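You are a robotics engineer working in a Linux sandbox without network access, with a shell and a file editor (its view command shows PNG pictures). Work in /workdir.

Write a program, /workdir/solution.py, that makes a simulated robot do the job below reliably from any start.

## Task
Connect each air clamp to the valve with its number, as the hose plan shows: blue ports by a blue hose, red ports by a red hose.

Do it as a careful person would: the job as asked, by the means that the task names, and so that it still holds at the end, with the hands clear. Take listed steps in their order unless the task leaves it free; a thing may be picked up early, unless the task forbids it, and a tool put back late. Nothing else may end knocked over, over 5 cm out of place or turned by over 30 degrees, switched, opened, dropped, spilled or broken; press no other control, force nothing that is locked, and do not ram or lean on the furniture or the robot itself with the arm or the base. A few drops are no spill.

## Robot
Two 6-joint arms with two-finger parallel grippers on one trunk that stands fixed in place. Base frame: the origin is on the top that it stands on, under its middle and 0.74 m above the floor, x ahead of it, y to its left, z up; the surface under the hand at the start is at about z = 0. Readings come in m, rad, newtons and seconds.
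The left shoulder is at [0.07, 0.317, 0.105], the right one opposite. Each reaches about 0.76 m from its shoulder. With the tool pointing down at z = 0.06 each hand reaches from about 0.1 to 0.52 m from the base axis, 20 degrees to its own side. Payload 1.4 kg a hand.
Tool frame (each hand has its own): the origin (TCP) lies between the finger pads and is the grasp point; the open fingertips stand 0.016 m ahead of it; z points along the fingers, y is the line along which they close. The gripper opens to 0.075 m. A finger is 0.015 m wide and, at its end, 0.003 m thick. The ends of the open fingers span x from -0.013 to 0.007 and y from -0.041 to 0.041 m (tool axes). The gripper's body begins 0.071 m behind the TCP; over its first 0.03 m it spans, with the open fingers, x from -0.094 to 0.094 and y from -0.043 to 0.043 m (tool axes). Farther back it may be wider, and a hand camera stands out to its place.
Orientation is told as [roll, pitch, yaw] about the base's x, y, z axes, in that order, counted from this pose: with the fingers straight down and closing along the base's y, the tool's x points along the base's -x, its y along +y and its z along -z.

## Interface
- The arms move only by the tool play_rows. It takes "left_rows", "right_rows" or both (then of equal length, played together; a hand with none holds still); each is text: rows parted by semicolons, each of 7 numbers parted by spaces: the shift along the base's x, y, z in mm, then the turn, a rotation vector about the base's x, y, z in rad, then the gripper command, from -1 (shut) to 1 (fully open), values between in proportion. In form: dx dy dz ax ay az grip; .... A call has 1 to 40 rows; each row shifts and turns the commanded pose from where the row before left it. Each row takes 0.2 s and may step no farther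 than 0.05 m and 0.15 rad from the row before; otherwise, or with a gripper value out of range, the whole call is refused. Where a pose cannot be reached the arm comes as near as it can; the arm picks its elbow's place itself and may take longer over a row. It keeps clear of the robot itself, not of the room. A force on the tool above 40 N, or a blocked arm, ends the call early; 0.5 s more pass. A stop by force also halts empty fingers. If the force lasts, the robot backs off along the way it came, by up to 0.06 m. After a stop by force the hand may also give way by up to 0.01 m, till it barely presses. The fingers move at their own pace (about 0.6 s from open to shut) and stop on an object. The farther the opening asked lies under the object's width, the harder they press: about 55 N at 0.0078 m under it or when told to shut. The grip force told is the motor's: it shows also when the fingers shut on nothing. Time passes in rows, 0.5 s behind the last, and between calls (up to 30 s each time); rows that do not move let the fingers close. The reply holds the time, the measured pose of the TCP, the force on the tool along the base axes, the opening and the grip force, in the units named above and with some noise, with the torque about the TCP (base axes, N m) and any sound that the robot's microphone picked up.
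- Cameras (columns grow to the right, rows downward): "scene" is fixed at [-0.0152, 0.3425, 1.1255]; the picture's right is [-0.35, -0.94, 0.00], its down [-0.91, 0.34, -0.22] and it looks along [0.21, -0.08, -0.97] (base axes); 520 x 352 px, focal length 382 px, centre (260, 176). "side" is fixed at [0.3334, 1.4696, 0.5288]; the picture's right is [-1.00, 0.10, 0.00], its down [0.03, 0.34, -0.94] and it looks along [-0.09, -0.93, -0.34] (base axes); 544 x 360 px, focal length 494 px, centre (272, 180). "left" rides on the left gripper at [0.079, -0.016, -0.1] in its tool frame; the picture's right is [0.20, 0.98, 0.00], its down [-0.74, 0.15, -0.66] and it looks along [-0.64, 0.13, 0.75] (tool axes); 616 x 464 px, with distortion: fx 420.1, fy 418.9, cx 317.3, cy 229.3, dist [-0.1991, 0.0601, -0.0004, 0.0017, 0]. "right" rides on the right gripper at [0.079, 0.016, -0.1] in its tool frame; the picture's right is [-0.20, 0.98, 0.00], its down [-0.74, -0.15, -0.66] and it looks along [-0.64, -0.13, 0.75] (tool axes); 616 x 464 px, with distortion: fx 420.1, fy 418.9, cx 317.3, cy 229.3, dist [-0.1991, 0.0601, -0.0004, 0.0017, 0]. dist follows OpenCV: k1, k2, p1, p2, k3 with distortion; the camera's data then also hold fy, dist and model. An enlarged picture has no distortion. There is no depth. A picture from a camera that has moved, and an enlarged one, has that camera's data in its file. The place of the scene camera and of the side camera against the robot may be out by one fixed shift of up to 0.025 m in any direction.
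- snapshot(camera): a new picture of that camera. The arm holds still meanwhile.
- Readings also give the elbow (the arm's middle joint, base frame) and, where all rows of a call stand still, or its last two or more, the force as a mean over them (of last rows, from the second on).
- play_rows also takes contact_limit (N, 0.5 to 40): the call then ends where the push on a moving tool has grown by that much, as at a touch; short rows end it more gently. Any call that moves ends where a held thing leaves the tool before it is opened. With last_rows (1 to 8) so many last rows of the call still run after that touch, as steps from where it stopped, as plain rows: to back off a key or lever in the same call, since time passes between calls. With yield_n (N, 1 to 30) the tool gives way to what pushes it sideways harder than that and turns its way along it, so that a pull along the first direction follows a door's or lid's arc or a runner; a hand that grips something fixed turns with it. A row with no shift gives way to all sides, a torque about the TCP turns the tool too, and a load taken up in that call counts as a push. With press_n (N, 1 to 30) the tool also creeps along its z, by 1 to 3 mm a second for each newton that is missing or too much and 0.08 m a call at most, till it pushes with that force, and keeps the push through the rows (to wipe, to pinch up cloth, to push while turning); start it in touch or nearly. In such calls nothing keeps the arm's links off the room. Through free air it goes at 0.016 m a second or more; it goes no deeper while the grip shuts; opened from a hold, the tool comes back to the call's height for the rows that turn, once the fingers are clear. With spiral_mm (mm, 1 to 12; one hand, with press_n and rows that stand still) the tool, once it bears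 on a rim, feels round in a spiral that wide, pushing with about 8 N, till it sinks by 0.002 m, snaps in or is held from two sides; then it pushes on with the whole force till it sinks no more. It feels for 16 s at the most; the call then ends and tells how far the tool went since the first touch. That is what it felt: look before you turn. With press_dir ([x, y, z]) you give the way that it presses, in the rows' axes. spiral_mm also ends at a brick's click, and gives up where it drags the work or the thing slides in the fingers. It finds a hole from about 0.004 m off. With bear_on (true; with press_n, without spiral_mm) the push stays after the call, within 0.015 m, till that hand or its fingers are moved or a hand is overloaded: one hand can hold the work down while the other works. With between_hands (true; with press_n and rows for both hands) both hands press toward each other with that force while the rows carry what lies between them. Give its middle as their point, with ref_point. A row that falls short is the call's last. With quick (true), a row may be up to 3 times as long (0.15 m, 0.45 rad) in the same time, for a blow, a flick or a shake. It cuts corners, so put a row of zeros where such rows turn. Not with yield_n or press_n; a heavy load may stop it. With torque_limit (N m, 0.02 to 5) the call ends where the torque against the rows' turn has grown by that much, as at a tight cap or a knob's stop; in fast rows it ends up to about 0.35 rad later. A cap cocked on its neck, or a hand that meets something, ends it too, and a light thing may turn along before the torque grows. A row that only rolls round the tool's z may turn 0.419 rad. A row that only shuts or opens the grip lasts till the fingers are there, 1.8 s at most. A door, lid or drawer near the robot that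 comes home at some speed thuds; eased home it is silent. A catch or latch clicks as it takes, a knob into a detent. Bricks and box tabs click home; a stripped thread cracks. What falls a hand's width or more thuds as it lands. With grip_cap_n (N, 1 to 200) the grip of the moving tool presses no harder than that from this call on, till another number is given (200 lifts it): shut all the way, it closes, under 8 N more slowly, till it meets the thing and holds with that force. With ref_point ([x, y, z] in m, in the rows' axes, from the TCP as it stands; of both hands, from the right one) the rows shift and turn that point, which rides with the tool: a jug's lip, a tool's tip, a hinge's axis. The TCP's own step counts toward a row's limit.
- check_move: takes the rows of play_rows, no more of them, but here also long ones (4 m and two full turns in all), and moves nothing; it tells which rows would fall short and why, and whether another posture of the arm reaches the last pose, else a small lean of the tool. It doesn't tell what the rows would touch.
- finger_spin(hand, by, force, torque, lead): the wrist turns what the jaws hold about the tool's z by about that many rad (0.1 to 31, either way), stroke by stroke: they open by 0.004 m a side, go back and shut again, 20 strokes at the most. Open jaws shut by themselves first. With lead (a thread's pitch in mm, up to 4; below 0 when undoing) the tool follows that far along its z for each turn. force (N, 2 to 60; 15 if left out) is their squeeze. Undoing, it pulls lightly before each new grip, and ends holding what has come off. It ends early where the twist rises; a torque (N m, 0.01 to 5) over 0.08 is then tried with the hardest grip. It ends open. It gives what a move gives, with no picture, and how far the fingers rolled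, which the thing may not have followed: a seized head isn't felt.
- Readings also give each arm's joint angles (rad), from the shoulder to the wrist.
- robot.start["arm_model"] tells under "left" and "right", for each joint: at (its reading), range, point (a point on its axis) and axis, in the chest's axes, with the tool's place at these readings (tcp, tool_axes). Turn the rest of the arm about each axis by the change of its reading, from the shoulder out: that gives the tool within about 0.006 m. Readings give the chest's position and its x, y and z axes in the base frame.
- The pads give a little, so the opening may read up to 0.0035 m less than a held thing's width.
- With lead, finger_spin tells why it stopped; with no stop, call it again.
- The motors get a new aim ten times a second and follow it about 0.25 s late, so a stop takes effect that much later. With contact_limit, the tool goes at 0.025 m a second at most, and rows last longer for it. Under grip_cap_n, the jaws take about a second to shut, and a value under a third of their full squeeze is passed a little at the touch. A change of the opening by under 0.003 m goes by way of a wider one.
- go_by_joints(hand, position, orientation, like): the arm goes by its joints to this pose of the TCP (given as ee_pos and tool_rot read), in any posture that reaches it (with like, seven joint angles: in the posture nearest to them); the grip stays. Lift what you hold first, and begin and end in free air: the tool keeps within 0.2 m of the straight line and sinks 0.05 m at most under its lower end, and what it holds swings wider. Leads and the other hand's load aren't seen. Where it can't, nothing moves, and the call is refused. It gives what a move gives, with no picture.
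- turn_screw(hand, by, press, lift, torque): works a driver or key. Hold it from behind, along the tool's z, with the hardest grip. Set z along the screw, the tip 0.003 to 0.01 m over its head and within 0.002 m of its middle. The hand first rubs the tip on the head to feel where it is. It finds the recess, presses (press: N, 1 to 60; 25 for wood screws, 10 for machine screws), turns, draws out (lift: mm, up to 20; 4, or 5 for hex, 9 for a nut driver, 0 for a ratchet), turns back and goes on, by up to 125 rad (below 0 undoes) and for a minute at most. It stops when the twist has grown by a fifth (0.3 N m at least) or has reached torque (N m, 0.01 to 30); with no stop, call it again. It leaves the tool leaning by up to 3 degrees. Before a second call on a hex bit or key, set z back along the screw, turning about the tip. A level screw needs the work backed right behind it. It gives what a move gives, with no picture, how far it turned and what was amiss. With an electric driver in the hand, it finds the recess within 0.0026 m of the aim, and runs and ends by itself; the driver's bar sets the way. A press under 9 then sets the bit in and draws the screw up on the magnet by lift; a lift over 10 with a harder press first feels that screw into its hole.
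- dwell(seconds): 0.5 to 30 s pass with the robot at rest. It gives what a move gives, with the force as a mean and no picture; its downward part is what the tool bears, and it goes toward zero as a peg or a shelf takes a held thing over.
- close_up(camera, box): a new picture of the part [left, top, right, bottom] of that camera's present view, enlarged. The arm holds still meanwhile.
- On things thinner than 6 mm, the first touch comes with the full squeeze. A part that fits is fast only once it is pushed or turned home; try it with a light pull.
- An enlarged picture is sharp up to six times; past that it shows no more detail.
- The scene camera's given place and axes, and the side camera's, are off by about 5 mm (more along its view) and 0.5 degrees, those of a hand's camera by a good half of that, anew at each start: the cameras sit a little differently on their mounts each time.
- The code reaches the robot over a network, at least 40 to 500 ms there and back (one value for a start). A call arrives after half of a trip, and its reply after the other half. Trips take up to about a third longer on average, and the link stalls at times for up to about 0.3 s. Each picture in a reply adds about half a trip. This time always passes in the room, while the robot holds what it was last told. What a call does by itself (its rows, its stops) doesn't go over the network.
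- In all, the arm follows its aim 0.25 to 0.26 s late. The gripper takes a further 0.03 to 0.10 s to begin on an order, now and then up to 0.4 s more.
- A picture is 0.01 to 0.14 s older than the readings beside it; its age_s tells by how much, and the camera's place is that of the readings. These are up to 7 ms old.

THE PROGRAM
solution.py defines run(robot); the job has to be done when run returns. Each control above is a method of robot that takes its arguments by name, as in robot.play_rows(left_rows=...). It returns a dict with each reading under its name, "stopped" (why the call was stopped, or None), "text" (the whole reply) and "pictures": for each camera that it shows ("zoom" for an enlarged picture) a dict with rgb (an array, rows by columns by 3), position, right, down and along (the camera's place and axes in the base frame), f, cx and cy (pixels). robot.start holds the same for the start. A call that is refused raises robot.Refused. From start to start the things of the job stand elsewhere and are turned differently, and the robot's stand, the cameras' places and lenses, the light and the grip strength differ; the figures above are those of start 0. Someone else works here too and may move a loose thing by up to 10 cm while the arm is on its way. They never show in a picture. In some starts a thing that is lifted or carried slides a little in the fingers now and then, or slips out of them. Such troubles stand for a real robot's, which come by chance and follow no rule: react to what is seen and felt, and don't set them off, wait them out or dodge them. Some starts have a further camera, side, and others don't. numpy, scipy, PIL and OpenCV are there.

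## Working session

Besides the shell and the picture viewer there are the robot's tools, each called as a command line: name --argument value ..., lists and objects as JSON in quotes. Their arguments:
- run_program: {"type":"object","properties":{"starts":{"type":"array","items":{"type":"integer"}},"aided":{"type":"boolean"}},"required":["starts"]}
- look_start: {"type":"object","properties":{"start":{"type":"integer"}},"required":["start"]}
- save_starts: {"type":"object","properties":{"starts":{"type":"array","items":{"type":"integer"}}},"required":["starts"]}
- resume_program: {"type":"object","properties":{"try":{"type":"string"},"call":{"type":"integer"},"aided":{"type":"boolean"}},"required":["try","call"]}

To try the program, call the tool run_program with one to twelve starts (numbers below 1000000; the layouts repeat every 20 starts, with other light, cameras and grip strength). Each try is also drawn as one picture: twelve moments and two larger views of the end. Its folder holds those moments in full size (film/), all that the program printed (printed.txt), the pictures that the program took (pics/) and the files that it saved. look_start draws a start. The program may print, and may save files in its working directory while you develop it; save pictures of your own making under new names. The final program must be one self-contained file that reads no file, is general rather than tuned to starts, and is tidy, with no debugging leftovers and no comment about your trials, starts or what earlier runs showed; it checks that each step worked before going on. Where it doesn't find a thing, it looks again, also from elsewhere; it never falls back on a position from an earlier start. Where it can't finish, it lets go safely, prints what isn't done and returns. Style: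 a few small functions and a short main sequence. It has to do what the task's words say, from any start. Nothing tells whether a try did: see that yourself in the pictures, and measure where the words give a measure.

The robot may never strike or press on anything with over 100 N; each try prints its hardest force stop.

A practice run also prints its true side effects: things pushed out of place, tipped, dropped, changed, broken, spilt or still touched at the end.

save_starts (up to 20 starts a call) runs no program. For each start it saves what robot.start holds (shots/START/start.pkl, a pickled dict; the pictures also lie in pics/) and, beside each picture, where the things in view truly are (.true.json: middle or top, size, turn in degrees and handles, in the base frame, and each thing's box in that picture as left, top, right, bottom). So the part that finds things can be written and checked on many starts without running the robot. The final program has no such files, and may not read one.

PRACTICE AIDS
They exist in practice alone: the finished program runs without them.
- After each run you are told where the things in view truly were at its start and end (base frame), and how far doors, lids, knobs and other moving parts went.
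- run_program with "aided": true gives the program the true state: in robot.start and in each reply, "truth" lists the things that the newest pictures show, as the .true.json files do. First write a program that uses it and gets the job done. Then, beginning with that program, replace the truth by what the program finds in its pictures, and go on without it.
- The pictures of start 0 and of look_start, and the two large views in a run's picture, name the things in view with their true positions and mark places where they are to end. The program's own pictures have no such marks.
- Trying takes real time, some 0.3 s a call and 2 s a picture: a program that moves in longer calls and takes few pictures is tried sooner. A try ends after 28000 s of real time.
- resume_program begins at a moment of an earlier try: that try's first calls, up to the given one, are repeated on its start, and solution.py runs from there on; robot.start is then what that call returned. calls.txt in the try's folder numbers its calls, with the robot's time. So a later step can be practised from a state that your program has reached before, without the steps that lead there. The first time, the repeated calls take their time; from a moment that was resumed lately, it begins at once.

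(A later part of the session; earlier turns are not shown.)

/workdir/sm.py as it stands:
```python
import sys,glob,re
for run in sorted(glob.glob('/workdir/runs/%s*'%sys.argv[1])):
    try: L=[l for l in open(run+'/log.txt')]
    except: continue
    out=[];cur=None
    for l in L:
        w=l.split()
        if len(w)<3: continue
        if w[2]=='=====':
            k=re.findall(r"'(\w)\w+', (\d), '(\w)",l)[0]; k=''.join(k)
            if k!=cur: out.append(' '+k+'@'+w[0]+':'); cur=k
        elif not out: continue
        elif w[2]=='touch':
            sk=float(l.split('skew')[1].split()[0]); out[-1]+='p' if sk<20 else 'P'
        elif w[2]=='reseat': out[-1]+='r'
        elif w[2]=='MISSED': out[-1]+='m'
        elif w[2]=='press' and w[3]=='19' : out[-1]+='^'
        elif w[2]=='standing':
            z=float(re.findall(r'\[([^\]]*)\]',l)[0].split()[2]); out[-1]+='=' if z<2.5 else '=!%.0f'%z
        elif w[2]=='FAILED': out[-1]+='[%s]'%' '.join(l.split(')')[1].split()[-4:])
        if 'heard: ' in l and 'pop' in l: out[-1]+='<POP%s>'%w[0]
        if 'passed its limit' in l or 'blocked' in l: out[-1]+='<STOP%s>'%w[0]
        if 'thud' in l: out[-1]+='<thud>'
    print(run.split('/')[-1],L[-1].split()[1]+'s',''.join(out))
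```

run_program --starts '[100,101,102,103,104,105,106,107,108,109,110,111]' --aided true

```text
start 100: the program ran to its end; ended at 1597 s after 1079 calls; force stops 3, the hardest at 46 N; side effects: none; picture: runs/034_start100/film.png
truly, at the start (base frame, m): blue clamp hose middle [0.164, 0.512, 0.003]; blue hose plug middle [0.128, 0.403, 0.007], turned 172.0 degrees; blue hose plug middle [0.168, 0.398, 0.007], turned 172.0 degrees; red clamp hose middle [0.336, 0.607, 0.003]; red hose plug middle [0.293, 0.501, 0.007], turned 165.0 degrees; red hose plug middle [0.333, 0.493, 0.007], turned 169.0 degrees; blue clamp hose middle [0.402, 0.596, 0.003]; blue hose plug middle [0.386, 0.484, 0.007], turned 178.0 degrees; blue hose plug middle [0.424, 0.482, 0.007], turned -177.0 degrees; red clamp hose middle [0.52, 0.646, 0.003]; red hose plug middle [0.472, 0.542, 0.007], turned 165.0 degrees; red hose plug middle [0.511, 0.532, 0.007], turned 165.0 degrees; blue clamp hose middle [0.209, -0.124, 0.003]; blue hose plug middle [0.162, -0.021, 0.007], turned 16.0 degrees; blue hose plug middle [0.2, -0.008, 0.007], turned 15.0 degrees; red clamp hose middle [0.294, -0.137, 0.003]
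truly, at the end (base frame, m): blue clamp hose middle [0.397, 0.363, 0.102]; blue hose plug middle [0.467, 0.282, 0.055], turned -18.0 degrees; blue hose plug middle [0.265, 0.377, 0.055], turned 100.0 degrees; red clamp hose middle [0.46, 0.423, 0.087]; red hose plug middle [0.499, 0.346, 0.055], turned 5.0 degrees; red hose plug middle [0.365, 0.41, 0.055], turned 95.0 degrees; blue clamp hose middle [0.472, 0.354, 0.089]; blue hose plug middle [0.466, 0.346, 0.055], turned 7.0 degrees; blue hose plug middle [0.365, 0.377, 0.055], turned 50.0 degrees; red clamp hose middle [0.385, 0.363, 0.101]; red hose plug middle [0.265, 0.41, 0.055], turned 100.0 degrees; red hose plug middle [0.499, 0.282, 0.055], turned -77.0 degrees; blue clamp hose middle [0.209, -0.124, 0.003]; blue hose plug middle [0.162, -0.021, 0.007], turned 15.0 degrees; blue hose plug middle [0.198, -0.009, 0.007], turned 14.0 degrees; red clamp hose middle [0.461, 0.073, 0.101]
stopped at ('valve', 4, 'blue') 11
b v2b:55 c2b:55 | r v1r:55 c1r:55 | b v1b:55 c1b:55 | r c2r:55 v2r:55 | b (-193,-271,7) (-157,-259,7) | r

start 101: the program ran to its end; ended at 481 s after 282 calls; force stops 0; side effects: none; picture: runs/034_start101/film.png
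truly, at the start (base frame, m): blue clamp hose middle [0.193, 0.622, 0.003]; blue hose plug middle [0.148, 0.516, 0.007], turned 167.0 degrees; blue hose plug middle [0.187, 0.507, 0.007], turned 167.0 degrees; red clamp hose middle [0.38, 0.618, 0.004]; red hose plug middle [0.303, 0.532, 0.007], turned 153.0 degrees; red hose plug middle [0.34, 0.51, 0.007], turned 147.0 degrees; blue clamp hose middle [0.392, 0.64, 0.005]; blue hose plug middle [0.393, 0.524, 0.007], turned -171.0 degrees; blue hose plug middle [0.432, 0.534, 0.007], turned -168.0 degrees; red clamp hose middle [0.51, 0.636, 0.003]; red hose plug middle [0.487, 0.524, 0.007], turned 178.0 degrees; red hose plug middle [0.527, 0.523, 0.007], turned 178.0 degrees; blue clamp hose middle [0.182, 0.022, 0.003]; blue hose plug middle [0.097, 0.099, 0.007], turned 38.0 degrees; blue hose plug middle [0.129, 0.123, 0.007], turned 38.0 degrees; red clamp hose middle [0.336, -0.107, 0.003]
truly, at the end (base frame, m): blue clamp hose middle [0.193, 0.622, 0.003]; blue hose plug middle [0.148, 0.516, 0.007], turned 167.0 degrees; blue hose plug middle [0.187, 0.507, 0.007], turned 167.0 degrees; red clamp hose middle [0.459, 0.392, 0.06]; red hose plug middle [0.499, 0.346, 0.056], turned -119.0 degrees; red hose plug middle [0.365, 0.41, 0.055], turned 94.0 degrees; blue clamp hose middle [0.436, 0.403, 0.05]; blue hose plug middle [0.374, 0.499, 0.007], turned 31.0 degrees; blue hose plug middle [0.365, 0.377, 0.055], turned 85.0 degrees; red clamp hose middle [0.51, 0.636, 0.003]; red hose plug middle [0.487, 0.524, 0.007], turned 177.0 degrees; red hose plug middle [0.527, 0.523, 0.007], turned 178.0 degrees; blue clamp hose middle [0.182, 0.022, 0.003]; blue hose plug middle [0.097, 0.099, 0.007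], turned 38.0 degrees; blue hose plug middle [0.129, 0.123, 0.007], turned 38.0 degrees; red clamp hose middle [0.336, -0.107, 0.003]
stopped at ('valve', 1, 'blue') 3
b (-207,266,7) (-168,257,7) | r v1r:56 c1r:55 | b (19,249,7) c1b:55 | r (132,274,7) (172,273,7) | b (-258,-151,7) (-226,-127,7) | r

start 102: the program ran to its end; ended at 635 s after 429 calls; force stops 0; side effects: none; picture: runs/034_start102/film.png
truly, at the start (base frame, m): blue clamp hose middle [0.127, 0.608, 0.003]; blue hose plug middle [0.154, 0.497, 0.007], turned -156.0 degrees; blue hose plug middle [0.191, 0.513, 0.007], turned -156.0 degrees; red clamp hose middle [0.264, 0.616, 0.003]; red hose plug middle [0.3, 0.507, 0.007], turned -151.0 degrees; red hose plug middle [0.336, 0.527, 0.007], turned -151.0 degrees; blue clamp hose middle [0.41, 0.63, 0.003]; blue hose plug middle [0.389, 0.517, 0.007], turned 179.0 degrees; blue hose plug middle [0.429, 0.517, 0.007], turned 179.0 degrees; red clamp hose middle [0.497, 0.646, 0.003]; red hose plug middle [0.499, 0.531, 0.007], turned -169.0 degrees; red hose plug middle [0.538, 0.539, 0.007], turned -169.0 degrees; blue clamp hose middle [0.084, -0.015, 0.003]; blue hose plug middle [0.129, 0.09, 0.007], turned -34.0 degrees; blue hose plug middle [0.163, 0.068, 0.007], turned -34.0 degrees; red clamp hose middle [0.245, -0.1, 0.003]
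truly, at the end (base frame, m): blue clamp hose middle [0.127, 0.608, 0.003]; blue hose plug middle [0.154, 0.497, 0.007], turned -156.0 degrees; blue hose plug middle [0.191, 0.513, 0.007], turned -156.0 degrees; red clamp hose middle [0.459, 0.426, 0.093]; red hose plug middle [0.499, 0.346, 0.055], turned 6.0 degrees; red hose plug middle [0.365, 0.41, 0.055], turned 94.0 degrees; blue clamp hose middle [0.45, 0.413, 0.097]; blue hose plug middle [0.466, 0.346, 0.055], turned 3.0 degrees; blue hose plug middle [0.365, 0.377, 0.055], turned 85.0 degrees; red clamp hose middle [0.244, 0.458, 0.034]; red hose plug middle [0.265, 0.41, 0.055], turned 100.0 degrees; red hose plug middle [0.361, 0.468, 0.007], turned 102.0 degrees; blue clamp hose middle [0.084, -0.015, 0.003]; blue hose plug middle [0.129, 0.09, 0.007], turned -34.0 degrees; blue hose plug middle [0.163, 0.068, 0.007], turned -34.0 degrees; red clamp hose middle [0.245, -0.1, 0.003]
stopped at ('valve', 2, 'red') 5
b (-201,247,7) (-164,263,7) | r v1r:55 c1r:55 | b v1b:55 c1b:55 | r c2r:55 (6,218,7) | b (-226,-160,7) (-192,-182,7) | r

start 103: the program ran to its end; ended at 1448 s after 1056 calls; force stops 2, the hardest at 40 N; side effects: none; picture: runs/034_start103/film.png
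truly, at the start (base frame, m): blue clamp hose middle [0.116, 0.59, 0.003]; blue hose plug middle [0.161, 0.484, 0.007], turned -147.0 degrees; blue hose plug middle [0.195, 0.506, 0.007], turned -147.0 degrees; red clamp hose middle [0.298, 0.653, 0.003]; red hose plug middle [0.272, 0.541, 0.007], turned 177.0 degrees; red hose plug middle [0.312, 0.539, 0.007], turned 177.0 degrees; blue clamp hose middle [0.385, 0.615, 0.003]; blue hose plug middle [0.394, 0.5, 0.007], turned -165.0 degrees; blue hose plug middle [0.433, 0.511, 0.007], turned -165.0 degrees; red clamp hose middle [0.55, 0.615, 0.003]; red hose plug middle [0.531, 0.502, 0.007], turned -179.0 degrees; red hose plug middle [0.571, 0.502, 0.007], turned -179.0 degrees; blue clamp hose middle [0.199, -0.129, 0.003]; blue hose plug middle [0.165, -0.02, 0.007], turned 7.0 degrees; blue hose plug middle [0.205, -0.015, 0.007], turned 7.0 degrees; red clamp hose middle [0.307, -0.141, 0.003]
truly, at the end (base frame, m): blue clamp hose middle [0.396, 0.363, 0.097]; blue hose plug middle [0.467, 0.282, 0.055], turned -15.0 degrees; blue hose plug middle [0.265, 0.377, 0.055], turned 100.0 degrees; red clamp hose middle [0.47, 0.409, 0.073]; red hose plug middle [0.499, 0.346, 0.055], turned 6.0 degrees; red hose plug middle [0.365, 0.409, 0.055], turned 96.0 degrees; blue clamp hose middle [0.455, 0.316, 0.08]; blue hose plug middle [0.466, 0.346, 0.055], turned 8.0 degrees; blue hose plug middle [0.365, 0.377, 0.055], turned 48.0 degrees; red clamp hose middle [0.388, 0.366, 0.091]; red hose plug middle [0.265, 0.41, 0.055], turned 97.0 degrees; red hose plug middle [0.499, 0.282, 0.055], turned -95.0 degrees; blue clamp hose middle [0.403, 0.143, 0.097]; blue hose plug middle [0.467, 0.218, 0.055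], turned 78.0 degrees; blue hose plug middle [0.265, 0.123, 0.055], turned 7.0 degrees; red clamp hose middle [0.458, 0.075, 0.086]
stopped at ('valve', 3, 'blue') 16
b v2b:55 c2b:55 | r v1r:55 c1r:55 | b v1b:55 c1b:55 | r c2r:55 v2r:55 | b v3b:55 c3b:55 | r

start 104: the program ran to its end; ended at 369 s after 245 calls; force stops 0; side effects: none; picture: runs/034_start104/film.png
truly, at the start (base frame, m): blue clamp hose middle [0.078, 0.551, 0.003]; blue hose plug middle [0.099, 0.438, 0.007], turned -159.0 degrees; blue hose plug middle [0.136, 0.452, 0.007], turned -159.0 degrees; red clamp hose middle [0.261, 0.61, 0.003]; red hose plug middle [0.296, 0.501, 0.007], turned -152.0 degrees; red hose plug middle [0.331, 0.519, 0.007], turned -152.0 degrees; blue clamp hose middle [0.393, 0.613, 0.003]; blue hose plug middle [0.391, 0.499, 0.007], turned -171.0 degrees; blue hose plug middle [0.43, 0.505, 0.007], turned -171.0 degrees; red clamp hose middle [0.506, 0.64, 0.003]; red hose plug middle [0.5, 0.526, 0.007], turned -173.0 degrees; red hose plug middle [0.54, 0.531, 0.007], turned -173.0 degrees; blue clamp hose middle [0.118, -0.096, 0.003]; blue hose plug middle [0.133, 0.018, 0.007], turned -17.0 degrees; blue hose plug middle [0.171, 0.006, 0.007], turned -17.0 degrees; red clamp hose middle [0.266, -0.14, 0.003]
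truly, at the end (base frame, m): blue clamp hose middle [0.078, 0.551, 0.003]; blue hose plug middle [0.099, 0.438, 0.007], turned -159.0 degrees; blue hose plug middle [0.136, 0.452, 0.007], turned -159.0 degrees; red clamp hose middle [0.462, 0.426, 0.094]; red hose plug middle [0.499, 0.346, 0.055], turned 9.0 degrees; red hose plug middle [0.365, 0.41, 0.055], turned 95.0 degrees; blue clamp hose middle [0.443, 0.421, 0.103]; blue hose plug middle [0.368, 0.449, 0.011], turned -30.0 degrees; blue hose plug middle [0.366, 0.377, 0.055], turned 43.0 degrees; red clamp hose middle [0.506, 0.64, 0.003]; red hose plug middle [0.5, 0.526, 0.007], turned -173.0 degrees; red hose plug middle [0.54, 0.531, 0.007], turned -173.0 degrees; blue clamp hose middle [0.118, -0.096, 0.003]; blue hose plug middle [0.133, 0.018, 0.007], turned -17.0 degrees; blue hose plug middle [0.171, 0.006, 0.007], turned -17.0 degrees; red clamp hose middle [0.266, -0.14, 0.003]
stopped at ('valve', 1, 'blue') 3
b (-256,188,7) (-219,202,7) | r v1r:55 c1r:55 | b (13,199,11) c1b:55 | r (145,276,7) (185,281,7) | b (-222,-232,7) (-184,-244,7) | r

start 105: the program ran to its end; ended at 690 s after 490 calls; force stops 0; side effects: none; picture: runs/034_start105/film.png
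truly, at the start (base frame, m): blue clamp hose middle [0.11, 0.578, 0.003]; blue hose plug middle [0.115, 0.464, 0.007], turned -168.0 degrees; blue hose plug middle [0.154, 0.472, 0.007], turned -168.0 degrees; red clamp hose middle [0.332, 0.653, 0.003]; red hose plug middle [0.301, 0.543, 0.007], turned 172.0 degrees; red hose plug middle [0.332, 0.539, 0.007], turned 172.0 degrees; blue clamp hose middle [0.396, 0.613, 0.003]; blue hose plug middle [0.394, 0.499, 0.007], turned -175.0 degrees; blue hose plug middle [0.434, 0.505, 0.007], turned -167.0 degrees; red clamp hose middle [0.573, 0.618, 0.003]; red hose plug middle [0.518, 0.517, 0.007], turned 161.0 degrees; red hose plug middle [0.556, 0.504, 0.007], turned 161.0 degrees; blue clamp hose middle [0.168, -0.036, 0.003]; blue hose plug middle [0.11, 0.063, 0.007], turned 20.0 degrees; blue hose plug middle [0.148, 0.076, 0.007], turned 20.0 degrees; red clamp hose middle [0.261, -0.103, 0.003]
truly, at the end (base frame, m): blue clamp hose middle [0.11, 0.578, 0.003]; blue hose plug middle [0.115, 0.464, 0.007], turned -168.0 degrees; blue hose plug middle [0.154, 0.472, 0.007], turned -168.0 degrees; red clamp hose middle [0.462, 0.423, 0.104]; red hose plug middle [0.499, 0.346, 0.055], turned 5.0 degrees; red hose plug middle [0.365, 0.41, 0.055], turned 94.0 degrees; blue clamp hose middle [0.471, 0.35, 0.089]; blue hose plug middle [0.467, 0.346, 0.055], turned 4.0 degrees; blue hose plug middle [0.365, 0.377, 0.055], turned 101.0 degrees; red clamp hose middle [0.21, 0.478, 0.04]; red hose plug middle [0.256, 0.482, 0.01], turned -163.0 degrees; red hose plug middle [0.265, 0.41, 0.055], turned 94.0 degrees; blue clamp hose middle [0.168, -0.036, 0.003]; blue hose plug middle [0.11, 0.063, 0.007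], turned 20.0 degrees; blue hose plug middle [0.148, 0.076, 0.007], turned 20.0 degrees; red clamp hose middle [0.261, -0.103, 0.003]
stopped at ('valve', 2, 'red') 5
b (-240,214,7) (-201,222,7) | r v1r:55 c1r:55 | b v1b:55 c1b:55 | r (-99,232,10) c2r:55 | b (-245,-187,7) (-207,-174,7) | r

start 106: the program ran to its end; ended at 554 s after 341 calls; force stops 0; side effects: none; picture: runs/034_start106/film.png
truly, at the start (base frame, m): blue clamp hose middle [0.288, 0.632, 0.005]; blue hose plug middle [0.214, 0.543, 0.007], turned 152.0 degrees; blue hose plug middle [0.248, 0.526, 0.007], turned 150.0 degrees; red clamp hose middle [0.316, 0.621, 0.005]; red hose plug middle [0.313, 0.509, 0.007], turned -175.0 degrees; red hose plug middle [0.336, 0.508, 0.007], turned -176.0 degrees; blue clamp hose middle [0.389, 0.624, 0.003]; blue hose plug middle [0.377, 0.51, 0.007], turned -176.0 degrees; blue hose plug middle [0.417, 0.513, 0.007], turned -176.0 degrees; red clamp hose middle [0.577, 0.616, 0.003]; red hose plug middle [0.523, 0.516, 0.007], turned 162.0 degrees; red hose plug middle [0.561, 0.503, 0.007], turned 162.0 degrees; blue clamp hose middle [0.194, -0.108, 0.003]; blue hose plug middle [0.211, 0.005, 0.007], turned -19.0 degrees; blue hose plug middle [0.249, -0.007, 0.007], turned -19.0 degrees; red clamp hose middle [0.36, -0.131, 0.004]
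truly, at the end (base frame, m): blue clamp hose middle [0.423, 0.501, 0.017]; blue hose plug middle [0.365, 0.519, 0.008], turned -33.0 degrees; blue hose plug middle [0.383, 0.504, 0.008], turned -160.0 degrees; red clamp hose middle [0.412, 0.335, 0.075]; red hose plug middle [0.499, 0.346, 0.055], turned 6.0 degrees; red hose plug middle [0.365, 0.41, 0.055], turned 95.0 degrees; blue clamp hose middle [0.334, 0.57, 0.003]; blue hose plug middle [0.233, 0.465, 0.007], turned 142.0 degrees; blue hose plug middle [0.45, 0.485, 0.007], turned -137.0 degrees; red clamp hose middle [0.577, 0.616, 0.003]; red hose plug middle [0.523, 0.516, 0.007], turned 162.0 degrees; red hose plug middle [0.561, 0.503, 0.007], turned 162.0 degrees; blue clamp hose middle [0.194, -0.108, 0.003]; blue hose plug middle [0.211, 0.005, 0.007], turned -19.0 degrees; blue hose plug middle [0.249, -0.007, 0.007], turned -19.0 degrees; red clamp hose middle [0.36, -0.131, 0.004]
stopped at ('clamp', 1, 'blue') 2
b (10,269,8) (28,254,8) | r v1r:55 c1r:55 | b (-122,215,7) (95,235,7) | r (168,266,7) (206,253,7) | b (-144,-245,7) (-106,-257,7) | r

start 107: the program ran to its end; ended at 2023 s after 1041 calls; force stops 0; side effects: none; picture: runs/034_start107/film.png
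truly, at the start (base frame, m): blue clamp hose middle [0.13, 0.597, 0.003]; blue hose plug middle [0.119, 0.483, 0.007], turned -176.0 degrees; blue hose plug middle [0.159, 0.486, 0.007], turned -176.0 degrees; red clamp hose middle [0.315, 0.661, 0.003]; red hose plug middle [0.307, 0.547, 0.007], turned -174.0 degrees; red hose plug middle [0.347, 0.551, 0.007], turned -174.0 degrees; blue clamp hose middle [0.41, 0.633, 0.003]; blue hose plug middle [0.387, 0.521, 0.007], turned 179.0 degrees; blue hose plug middle [0.427, 0.52, 0.007], turned 179.0 degrees; red clamp hose middle [0.471, 0.655, 0.003]; red hose plug middle [0.481, 0.541, 0.007], turned -165.0 degrees; red hose plug middle [0.519, 0.551, 0.007], turned -165.0 degrees; blue clamp hose middle [0.161, -0.022, 0.003]; blue hose plug middle [0.124, 0.087, 0.007], turned 8.0 degrees; blue hose plug middle [0.164, 0.093, 0.007], turned 8.0 degrees; red clamp hose middle [0.308, -0.099, 0.003]
truly, at the end (base frame, m): blue clamp hose middle [0.398, 0.325, 0.085]; blue hose plug middle [0.467, 0.282, 0.055], turned -18.0 degrees; blue hose plug middle [0.265, 0.377, 0.055], turned 101.0 degrees; red clamp hose middle [0.447, 0.419, 0.075]; red hose plug middle [0.499, 0.346, 0.055], turned 5.0 degrees; red hose plug middle [0.365, 0.41, 0.055], turned 92.0 degrees; blue clamp hose middle [0.413, 0.315, 0.063]; blue hose plug middle [0.365, 0.377, 0.055], turned -128.0 degrees; blue hose plug middle [0.467, 0.346, 0.055], turned 6.0 degrees; red clamp hose middle [0.387, 0.339, 0.08]; red hose plug middle [0.499, 0.282, 0.055], turned -27.0 degrees; red hose plug middle [0.265, 0.41, 0.055], turned 100.0 degrees; blue clamp hose middle [0.16, -0.022, 0.003]; blue hose plug middle [0.124, 0.087,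 0.007], turned 8.0 degrees; blue hose plug middle [0.164, 0.093, 0.007], turned 8.0 degrees; red clamp hose middle [0.461, 0.077, 0.076]
stopped at ('valve', 3, 'red') 13
b v2b:55 c2b:55 | r v1r:55 c1r:55 | b c1b:55 v1b:55 | r v2r:55 c2r:55 | b (-231,-163,7) (-191,-157,7) | r

start 108: the program ran to its end; ended at 1190 s after 716 calls; force stops 1, the hardest at 44 N; side effects: none; picture: runs/034_start108/film.png
truly, at the start (base frame, m): blue clamp hose middle [0.273, 0.594, 0.003]; blue hose plug middle [0.195, 0.509, 0.007], turned 149.0 degrees; blue hose plug middle [0.229, 0.488, 0.007], turned 147.0 degrees; red clamp hose middle [0.304, 0.635, 0.005]; red hose plug middle [0.3, 0.516, 0.007], turned -174.0 degrees; red hose plug middle [0.352, 0.534, 0.007], turned -170.0 degrees; blue clamp hose middle [0.418, 0.603, 0.003]; blue hose plug middle [0.398, 0.49, 0.007], turned 180.0 degrees; blue hose plug middle [0.438, 0.49, 0.007], turned 180.0 degrees; red clamp hose middle [0.566, 0.632, 0.003]; red hose plug middle [0.533, 0.522, 0.007], turned 174.0 degrees; red hose plug middle [0.573, 0.517, 0.007], turned 174.0 degrees; blue clamp hose middle [0.202, -0.119, 0.003]; blue hose plug middle [0.177, -0.007, 0.007], turned 3.0 degrees; blue hose plug middle [0.217, -0.006, 0.007], turned 3.0 degrees; red clamp hose middle [0.32, -0.1, 0.003]
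truly, at the end (base frame, m): blue clamp hose middle [0.397, 0.353, 0.089]; blue hose plug middle [0.467, 0.282, 0.055], turned -15.0 degrees; blue hose plug middle [0.265, 0.377, 0.055], turned 101.0 degrees; red clamp hose middle [0.456, 0.424, 0.109]; red hose plug middle [0.499, 0.346, 0.055], turned 9.0 degrees; red hose plug middle [0.365, 0.41, 0.055], turned 93.0 degrees; blue clamp hose middle [0.446, 0.413, 0.11]; blue hose plug middle [0.466, 0.346, 0.056], turned 5.0 degrees; blue hose plug middle [0.365, 0.377, 0.055], turned 89.0 degrees; red clamp hose middle [0.374, 0.337, 0.11]; red hose plug middle [0.499, 0.282, 0.055], turned -23.0 degrees; red hose plug middle [0.265, 0.41, 0.055], turned 98.0 degrees; blue clamp hose middle [0.204, -0.122, 0.003]; blue hose plug middle [0.176, -0.012, 0.007], turned 4.0 degrees; blue hose plug middle [0.215, -0.007, 0.007], turned 4.0 degrees; red clamp hose middle [0.458, 0.073, 0.112]
stopped at ('valve', 4, 'blue') 11
b v2b:55 c2b:55 | r v1r:55 c1r:55 | b v1b:56 c1b:55 | r v2r:55 c2r:55 | b (-179,-262,7) (-140,-257,7) | r

start 109: the program ran to its end; ended at 1037 s after 652 calls; force stops 0; side effects: none; picture: runs/034_start109/film.png
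truly, at the start (base frame, m): blue clamp hose middle [0.191, 0.509, 0.003]; blue hose plug middle [0.108, 0.43, 0.007], turned 144.0 degrees; blue hose plug middle [0.14, 0.406, 0.007], turned 144.0 degrees; red clamp hose middle [0.265, 0.63, 0.003]; red hose plug middle [0.28, 0.516, 0.007], turned -162.0 degrees; red hose plug middle [0.319, 0.528, 0.007], turned -162.0 degrees; blue clamp hose middle [0.372, 0.656, 0.011]; blue hose plug middle [0.359, 0.542, 0.007], turned 2.0 degrees; blue hose plug middle [0.399, 0.547, 0.007], turned 8.0 degrees; red clamp hose middle [0.434, 0.618, 0.003]; red hose plug middle [0.453, 0.506, 0.007], turned -163.0 degrees; red hose plug middle [0.491, 0.518, 0.007], turned -160.0 degrees; blue clamp hose middle [0.179, -0.13, 0.003]; blue hose plug middle [0.198, -0.017, 0.007], turned -19.0 degrees; blue hose plug middle [0.235, -0.03, 0.007], turned -19.0 degrees; red clamp hose middle [0.354, -0.111, 0.003]
truly, at the end (base frame, m): blue clamp hose middle [0.374, 0.298, 0.082]; blue hose plug middle [0.265, 0.377, 0.055], turned 102.0 degrees; blue hose plug middle [0.467, 0.282, 0.055], turned 150.0 degrees; red clamp hose middle [0.457, 0.424, 0.076]; red hose plug middle [0.499, 0.346, 0.055], turned 6.0 degrees; red hose plug middle [0.365, 0.41, 0.055], turned 95.0 degrees; blue clamp hose middle [0.451, 0.408, 0.083]; blue hose plug middle [0.467, 0.346, 0.055], turned 6.0 degrees; blue hose plug middle [0.365, 0.377, 0.055], turned 26.0 degrees; red clamp hose middle [0.37, 0.312, 0.088]; red hose plug middle [0.499, 0.282, 0.055], turned -21.0 degrees; red hose plug middle [0.265, 0.41, 0.055], turned 98.0 degrees; blue clamp hose middle [0.179, -0.13, 0.003]; blue hose plug middle [0.198, -0.017, 0.007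], turned -19.0 degrees; blue hose plug middle [0.235, -0.03, 0.007], turned -19.0 degrees; red clamp hose middle [0.458, 0.075, 0.117]
stopped at ('valve', 4, 'blue') 11
b c2b:55 v2b:55 | r v1r:55 c1r:55 | b v1b:55 c1b:55 | r v2r:55 c2r:55 | b (-157,-267,7) (-120,-280,7) | r

start 110: the program ran to its end; ended at 292 s after 188 calls; force stops 0; side effects: none; picture: runs/034_start110/film.png
truly, at the start (base frame, m): blue clamp hose middle [0.147, 0.605, 0.003]; blue hose plug middle [0.142, 0.49, 0.007], turned -173.0 degrees; blue hose plug middle [0.182, 0.495, 0.007], turned -173.0 degrees; red clamp hose middle [0.286, 0.599, 0.003]; red hose plug middle [0.262, 0.487, 0.007], turned 178.0 degrees; red hose plug middle [0.302, 0.486, 0.007], turned 178.0 degrees; blue clamp hose middle [0.358, 0.643, 0.003]; blue hose plug middle [0.38, 0.53, 0.007], turned -159.0 degrees; blue hose plug middle [0.417, 0.544, 0.007], turned -159.0 degrees; red clamp hose middle [0.546, 0.615, 0.003]; red hose plug middle [0.545, 0.501, 0.007], turned -170.0 degrees; red hose plug middle [0.584, 0.507, 0.007], turned -170.0 degrees; blue clamp hose middle [0.175, -0.141, 0.003]; blue hose plug middle [0.177, -0.027, 0.007], turned -11.0 degrees; blue hose plug middle [0.216, -0.034, 0.007], turned -11.0 degrees; red clamp hose middle [0.338, -0.105, 0.003]
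truly, at the end (base frame, m): blue clamp hose middle [0.147, 0.605, 0.003]; blue hose plug middle [0.142, 0.49, 0.007], turned -173.0 degrees; blue hose plug middle [0.182, 0.495, 0.007], turned -173.0 degrees; red clamp hose middle [0.4, 0.336, 0.088]; red hose plug middle [0.499, 0.346, 0.055], turned 7.0 degrees; red hose plug middle [0.365, 0.41, 0.055], turned 93.0 degrees; blue clamp hose middle [0.437, 0.423, 0.052]; blue hose plug middle [0.331, 0.465, 0.007], turned -93.0 degrees; blue hose plug middle [0.365, 0.378, 0.055], turned 96.0 degrees; red clamp hose middle [0.546, 0.615, 0.003]; red hose plug middle [0.545, 0.501, 0.007], turned -170.0 degrees; red hose plug middle [0.584, 0.507, 0.007], turned -170.0 degrees; blue clamp hose middle [0.175, -0.141, 0.003]; blue hose plug middle [0.177, -0.027, 0.007], turned -11.0 degrees; blue hose plug middle [0.216, -0.034, 0.007], turned -11.0 degrees; red clamp hose middle [0.338, -0.105, 0.003]
stopped at ('valve', 1, 'blue') 3
b (-213,240,7) (-173,245,7) | r v1r:55 c1r:55 | b (-24,215,7) c1b:55 | r (190,251,7) (229,257,7) | b (-178,-277,7) (-139,-284,7) | r

start 111: the program ran to its end; ended at 633 s after 445 calls; force stops 0; side effects: none; picture: runs/034_start111/film.png
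truly, at the start (base frame, m): blue clamp hose middle [0.139, 0.59, 0.003]; blue hose plug middle [0.174, 0.481, 0.007], turned -152.0 degrees; blue hose plug middle [0.21, 0.499, 0.007], turned -152.0 degrees; red clamp hose middle [0.304, 0.649, 0.003]; red hose plug middle [0.286, 0.536, 0.007], turned -179.0 degrees; red hose plug middle [0.326, 0.536, 0.007], turned -179.0 degrees; blue clamp hose middle [0.369, 0.631, 0.003]; blue hose plug middle [0.373, 0.516, 0.007], turned -167.0 degrees; blue hose plug middle [0.412, 0.525, 0.007], turned -167.0 degrees; red clamp hose middle [0.516, 0.628, 0.003]; red hose plug middle [0.516, 0.513, 0.007], turned -170.0 degrees; red hose plug middle [0.555, 0.52, 0.007], turned -170.0 degrees; blue clamp hose middle [0.145, -0.051, 0.003]; blue hose plug middle [0.089, 0.049, 0.007], turned 19.0 degrees; blue hose plug middle [0.126, 0.062, 0.007], turned 19.0 degrees; red clamp hose middle [0.256, -0.102, 0.003]
truly, at the end (base frame, m): blue clamp hose middle [0.139, 0.59, 0.003]; blue hose plug middle [0.174, 0.481, 0.007], turned -152.0 degrees; blue hose plug middle [0.21, 0.499, 0.007], turned -152.0 degrees; red clamp hose middle [0.461, 0.423, 0.09]; red hose plug middle [0.499, 0.346, 0.055], turned 6.0 degrees; red hose plug middle [0.365, 0.41, 0.056], turned 95.0 degrees; blue clamp hose middle [0.435, 0.419, 0.096]; blue hose plug middle [0.467, 0.346, 0.055], turned 37.0 degrees; blue hose plug middle [0.365, 0.377, 0.055], turned 96.0 degrees; red clamp hose middle [0.223, 0.455, 0.047]; red hose plug middle [0.265, 0.41, 0.055], turned 99.0 degrees; red hose plug middle [0.332, 0.448, 0.009], turned 96.0 degrees; blue clamp hose middle [0.145, -0.051, 0.003]; blue hose plug middle [0.089, 0.049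, 0.007], turned 19.0 degrees; blue hose plug middle [0.126, 0.062, 0.007], turned 19.0 degrees; red clamp hose middle [0.256, -0.102, 0.003]
stopped at ('valve', 2, 'red') 5
b (-181,231,7) (-145,249,7) | r v1r:55 c1r:56 | b v1b:55 c1b:55 | r c2r:55 (-23,198,9) | b (-266,-201,7) (-229,-188,7) | r
```

```bash
cd /workdir && python3 sm.py 034
```

```text
034_start100 1595.2s  c1r@12:prrrr[well between the fingers]p= v1r@97:pm= c1b@147:p<STOP183>m= v1b@207:<STOP218>[the hand met something][not where it was][not where it was][not where it was]pr= c2r@330:pr[close on the plug]p= v2r@388:P[down beside the plug]Pr[seen between the fingers]Prr[seen between the fingers]Pr= c2b@502:p= v2b@536:[plug was not found][plug was not found][plug was not found]prr[close on the plug]p= c4r@668:pr[close on the plug]p= v4r@724:pr= c4b@766:pr<STOP803>mrrr[well between the fingers]pr= v4b@904:P[down beside the plug]Prrrr[well between the fingers]Pr[close on the plug]Pr[close on the plug]Prrrr[close on the plug]
034_start101 477.5s  c1r@12:pr= v1r@46:Pr[seen between the fingers]pr= c1b@134:P[seen between the fingers]p= v1b@196:[is out of reach][is out of reach][is out of reach][is out of reach][is out of reach]
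034_start102 632.8s  c1r@12:p= v1r@39:p= c1b@76:pr= v1b@117:prr[seen between the fingers]p= c2r@188:p[close on the plug]pr[close on the plug]p= v2r@254:Prrrr[well between the fingers]P[down beside the plug]Prrrr[close on the plug]Prrr[close on the plug]P[down beside the plug]
034_start103 1446.6s  c1r@12:p= v1r@46:p= c1b@82:pmm= v1b@164:p[close on the plug]<STOP187>[stopped on its way]<STOP201>[stopped on its way]p[down beside the plug]prm= c2r@289:prr[close on the plug]p= v2r@355:P[down beside the plug]prr= c2b@426:pm= v2b@468:P= c4r@503:pr[close on the plug]p= v4r@559:p= c4b@594:pr= v4b@644:Prrrr[well between the fingers]Prrrr[well between the fingers]Prrrr[well between the fingers]P= c3r@840:pr= v3r@887:p= c3b@922:prrrr[well between the fingers]p= v3b@1004:pm=
034_start104 367.9s  c1r@12:p= v1r@42:p= c1b@80:pm= v1b@136:[not where it was][not where it was][not where it was][not where it was][not where it was]
034_start105 688.7s  c1r@12:pr= v1r@54:p= c1b@92:p= v1b@126:pr= c2r@176:prr= v2r@227:Prrr[seen between the fingers]prrrr[well between the fingers]prrrr[well between the fingers]prrrr[well between the fingers]prrrr[well between the fingers]
034_start106 552.5s  c1r@12:pm= v1r@52:p= c1b@85:prrmrr[well between the fingers]prrrr[well between the fingers]prrr[seen between the fingers][plug was not found][plug was not found]
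034_start107 2016.4s  c1r@12:p= v1r@40:p= c1b@75:prrmrr[seen between the fingers]prrrr[well between the fingers]prrrr[well between the fingers]prm= v1b@309:pr= c2r@352:prr= v2r@398:p= c2b@432:p= v2b@459:p= c4r@491:pr= v4r@527:pr= c4b@571:pr= v4b@608:Prrr[seen between the fingers]Prrrr[well between the fingers]Prrrr[well between the fingers]Prrrr[well between the fingers]Prrr= c3r@865:pr[close on the plug]p= v3r@917:Prrrr[well between the fingers]Pr[out of the fingers]p[close on the plug]p[close on the plug]p[close on the plug]
034_start108 1186.1s  c1r@12:p= v1r@45:p<thud>[out of the fingers]p= c1b@100:p= v1b@131:pr[seen between the fingers]p= c2r@193:pr= v2r@231:p= c2b@266:p= v2b@291:p= c4r@327:pr= v4r@364:prrrr[well between the fingers]p= c4b@455:prm<STOP513>= v4b@520:Prr[close on the plug]Prrrr[well between the fingers]Prrrr[close on the plug]Pr[close on the plug]Pr[close on the plug]
034_start109 1034.2s  c1r@12:p= v1r@50:p= c1b@84:p= v1b@115:[is out of reach]pr= c2r@180:p= v2r@208:p= c2b@244:p= v2b@272:Prrrr[well between the fingers]prrr= c4r@384:prr[seen between the fingers]p= v4r@463:pr= c4b@504:pr[close on the plug]pr= v4b@568:[not where it was][not where it was][not where it was][not where it was][not where it was]
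034_start110 290.3s  c1r@12:p= v1r@43:p= c1b@75:p= v1b@105:[is out of reach][is out of reach][is out of reach][is out of reach][is out of reach]
034_start111 631.4s  c1r@12:p= v1r@39:p= c1b@73:p= v1b@105:prr[seen between the fingers]prrrr[well between the fingers]prrrr[well between the fingers]p= c2r@294:prrr[seen between the fingers]p= v2r@366:P[close on the plug]p[close on the plug]P[close on the plug]p[close on the plug]P[close on the plug]
```

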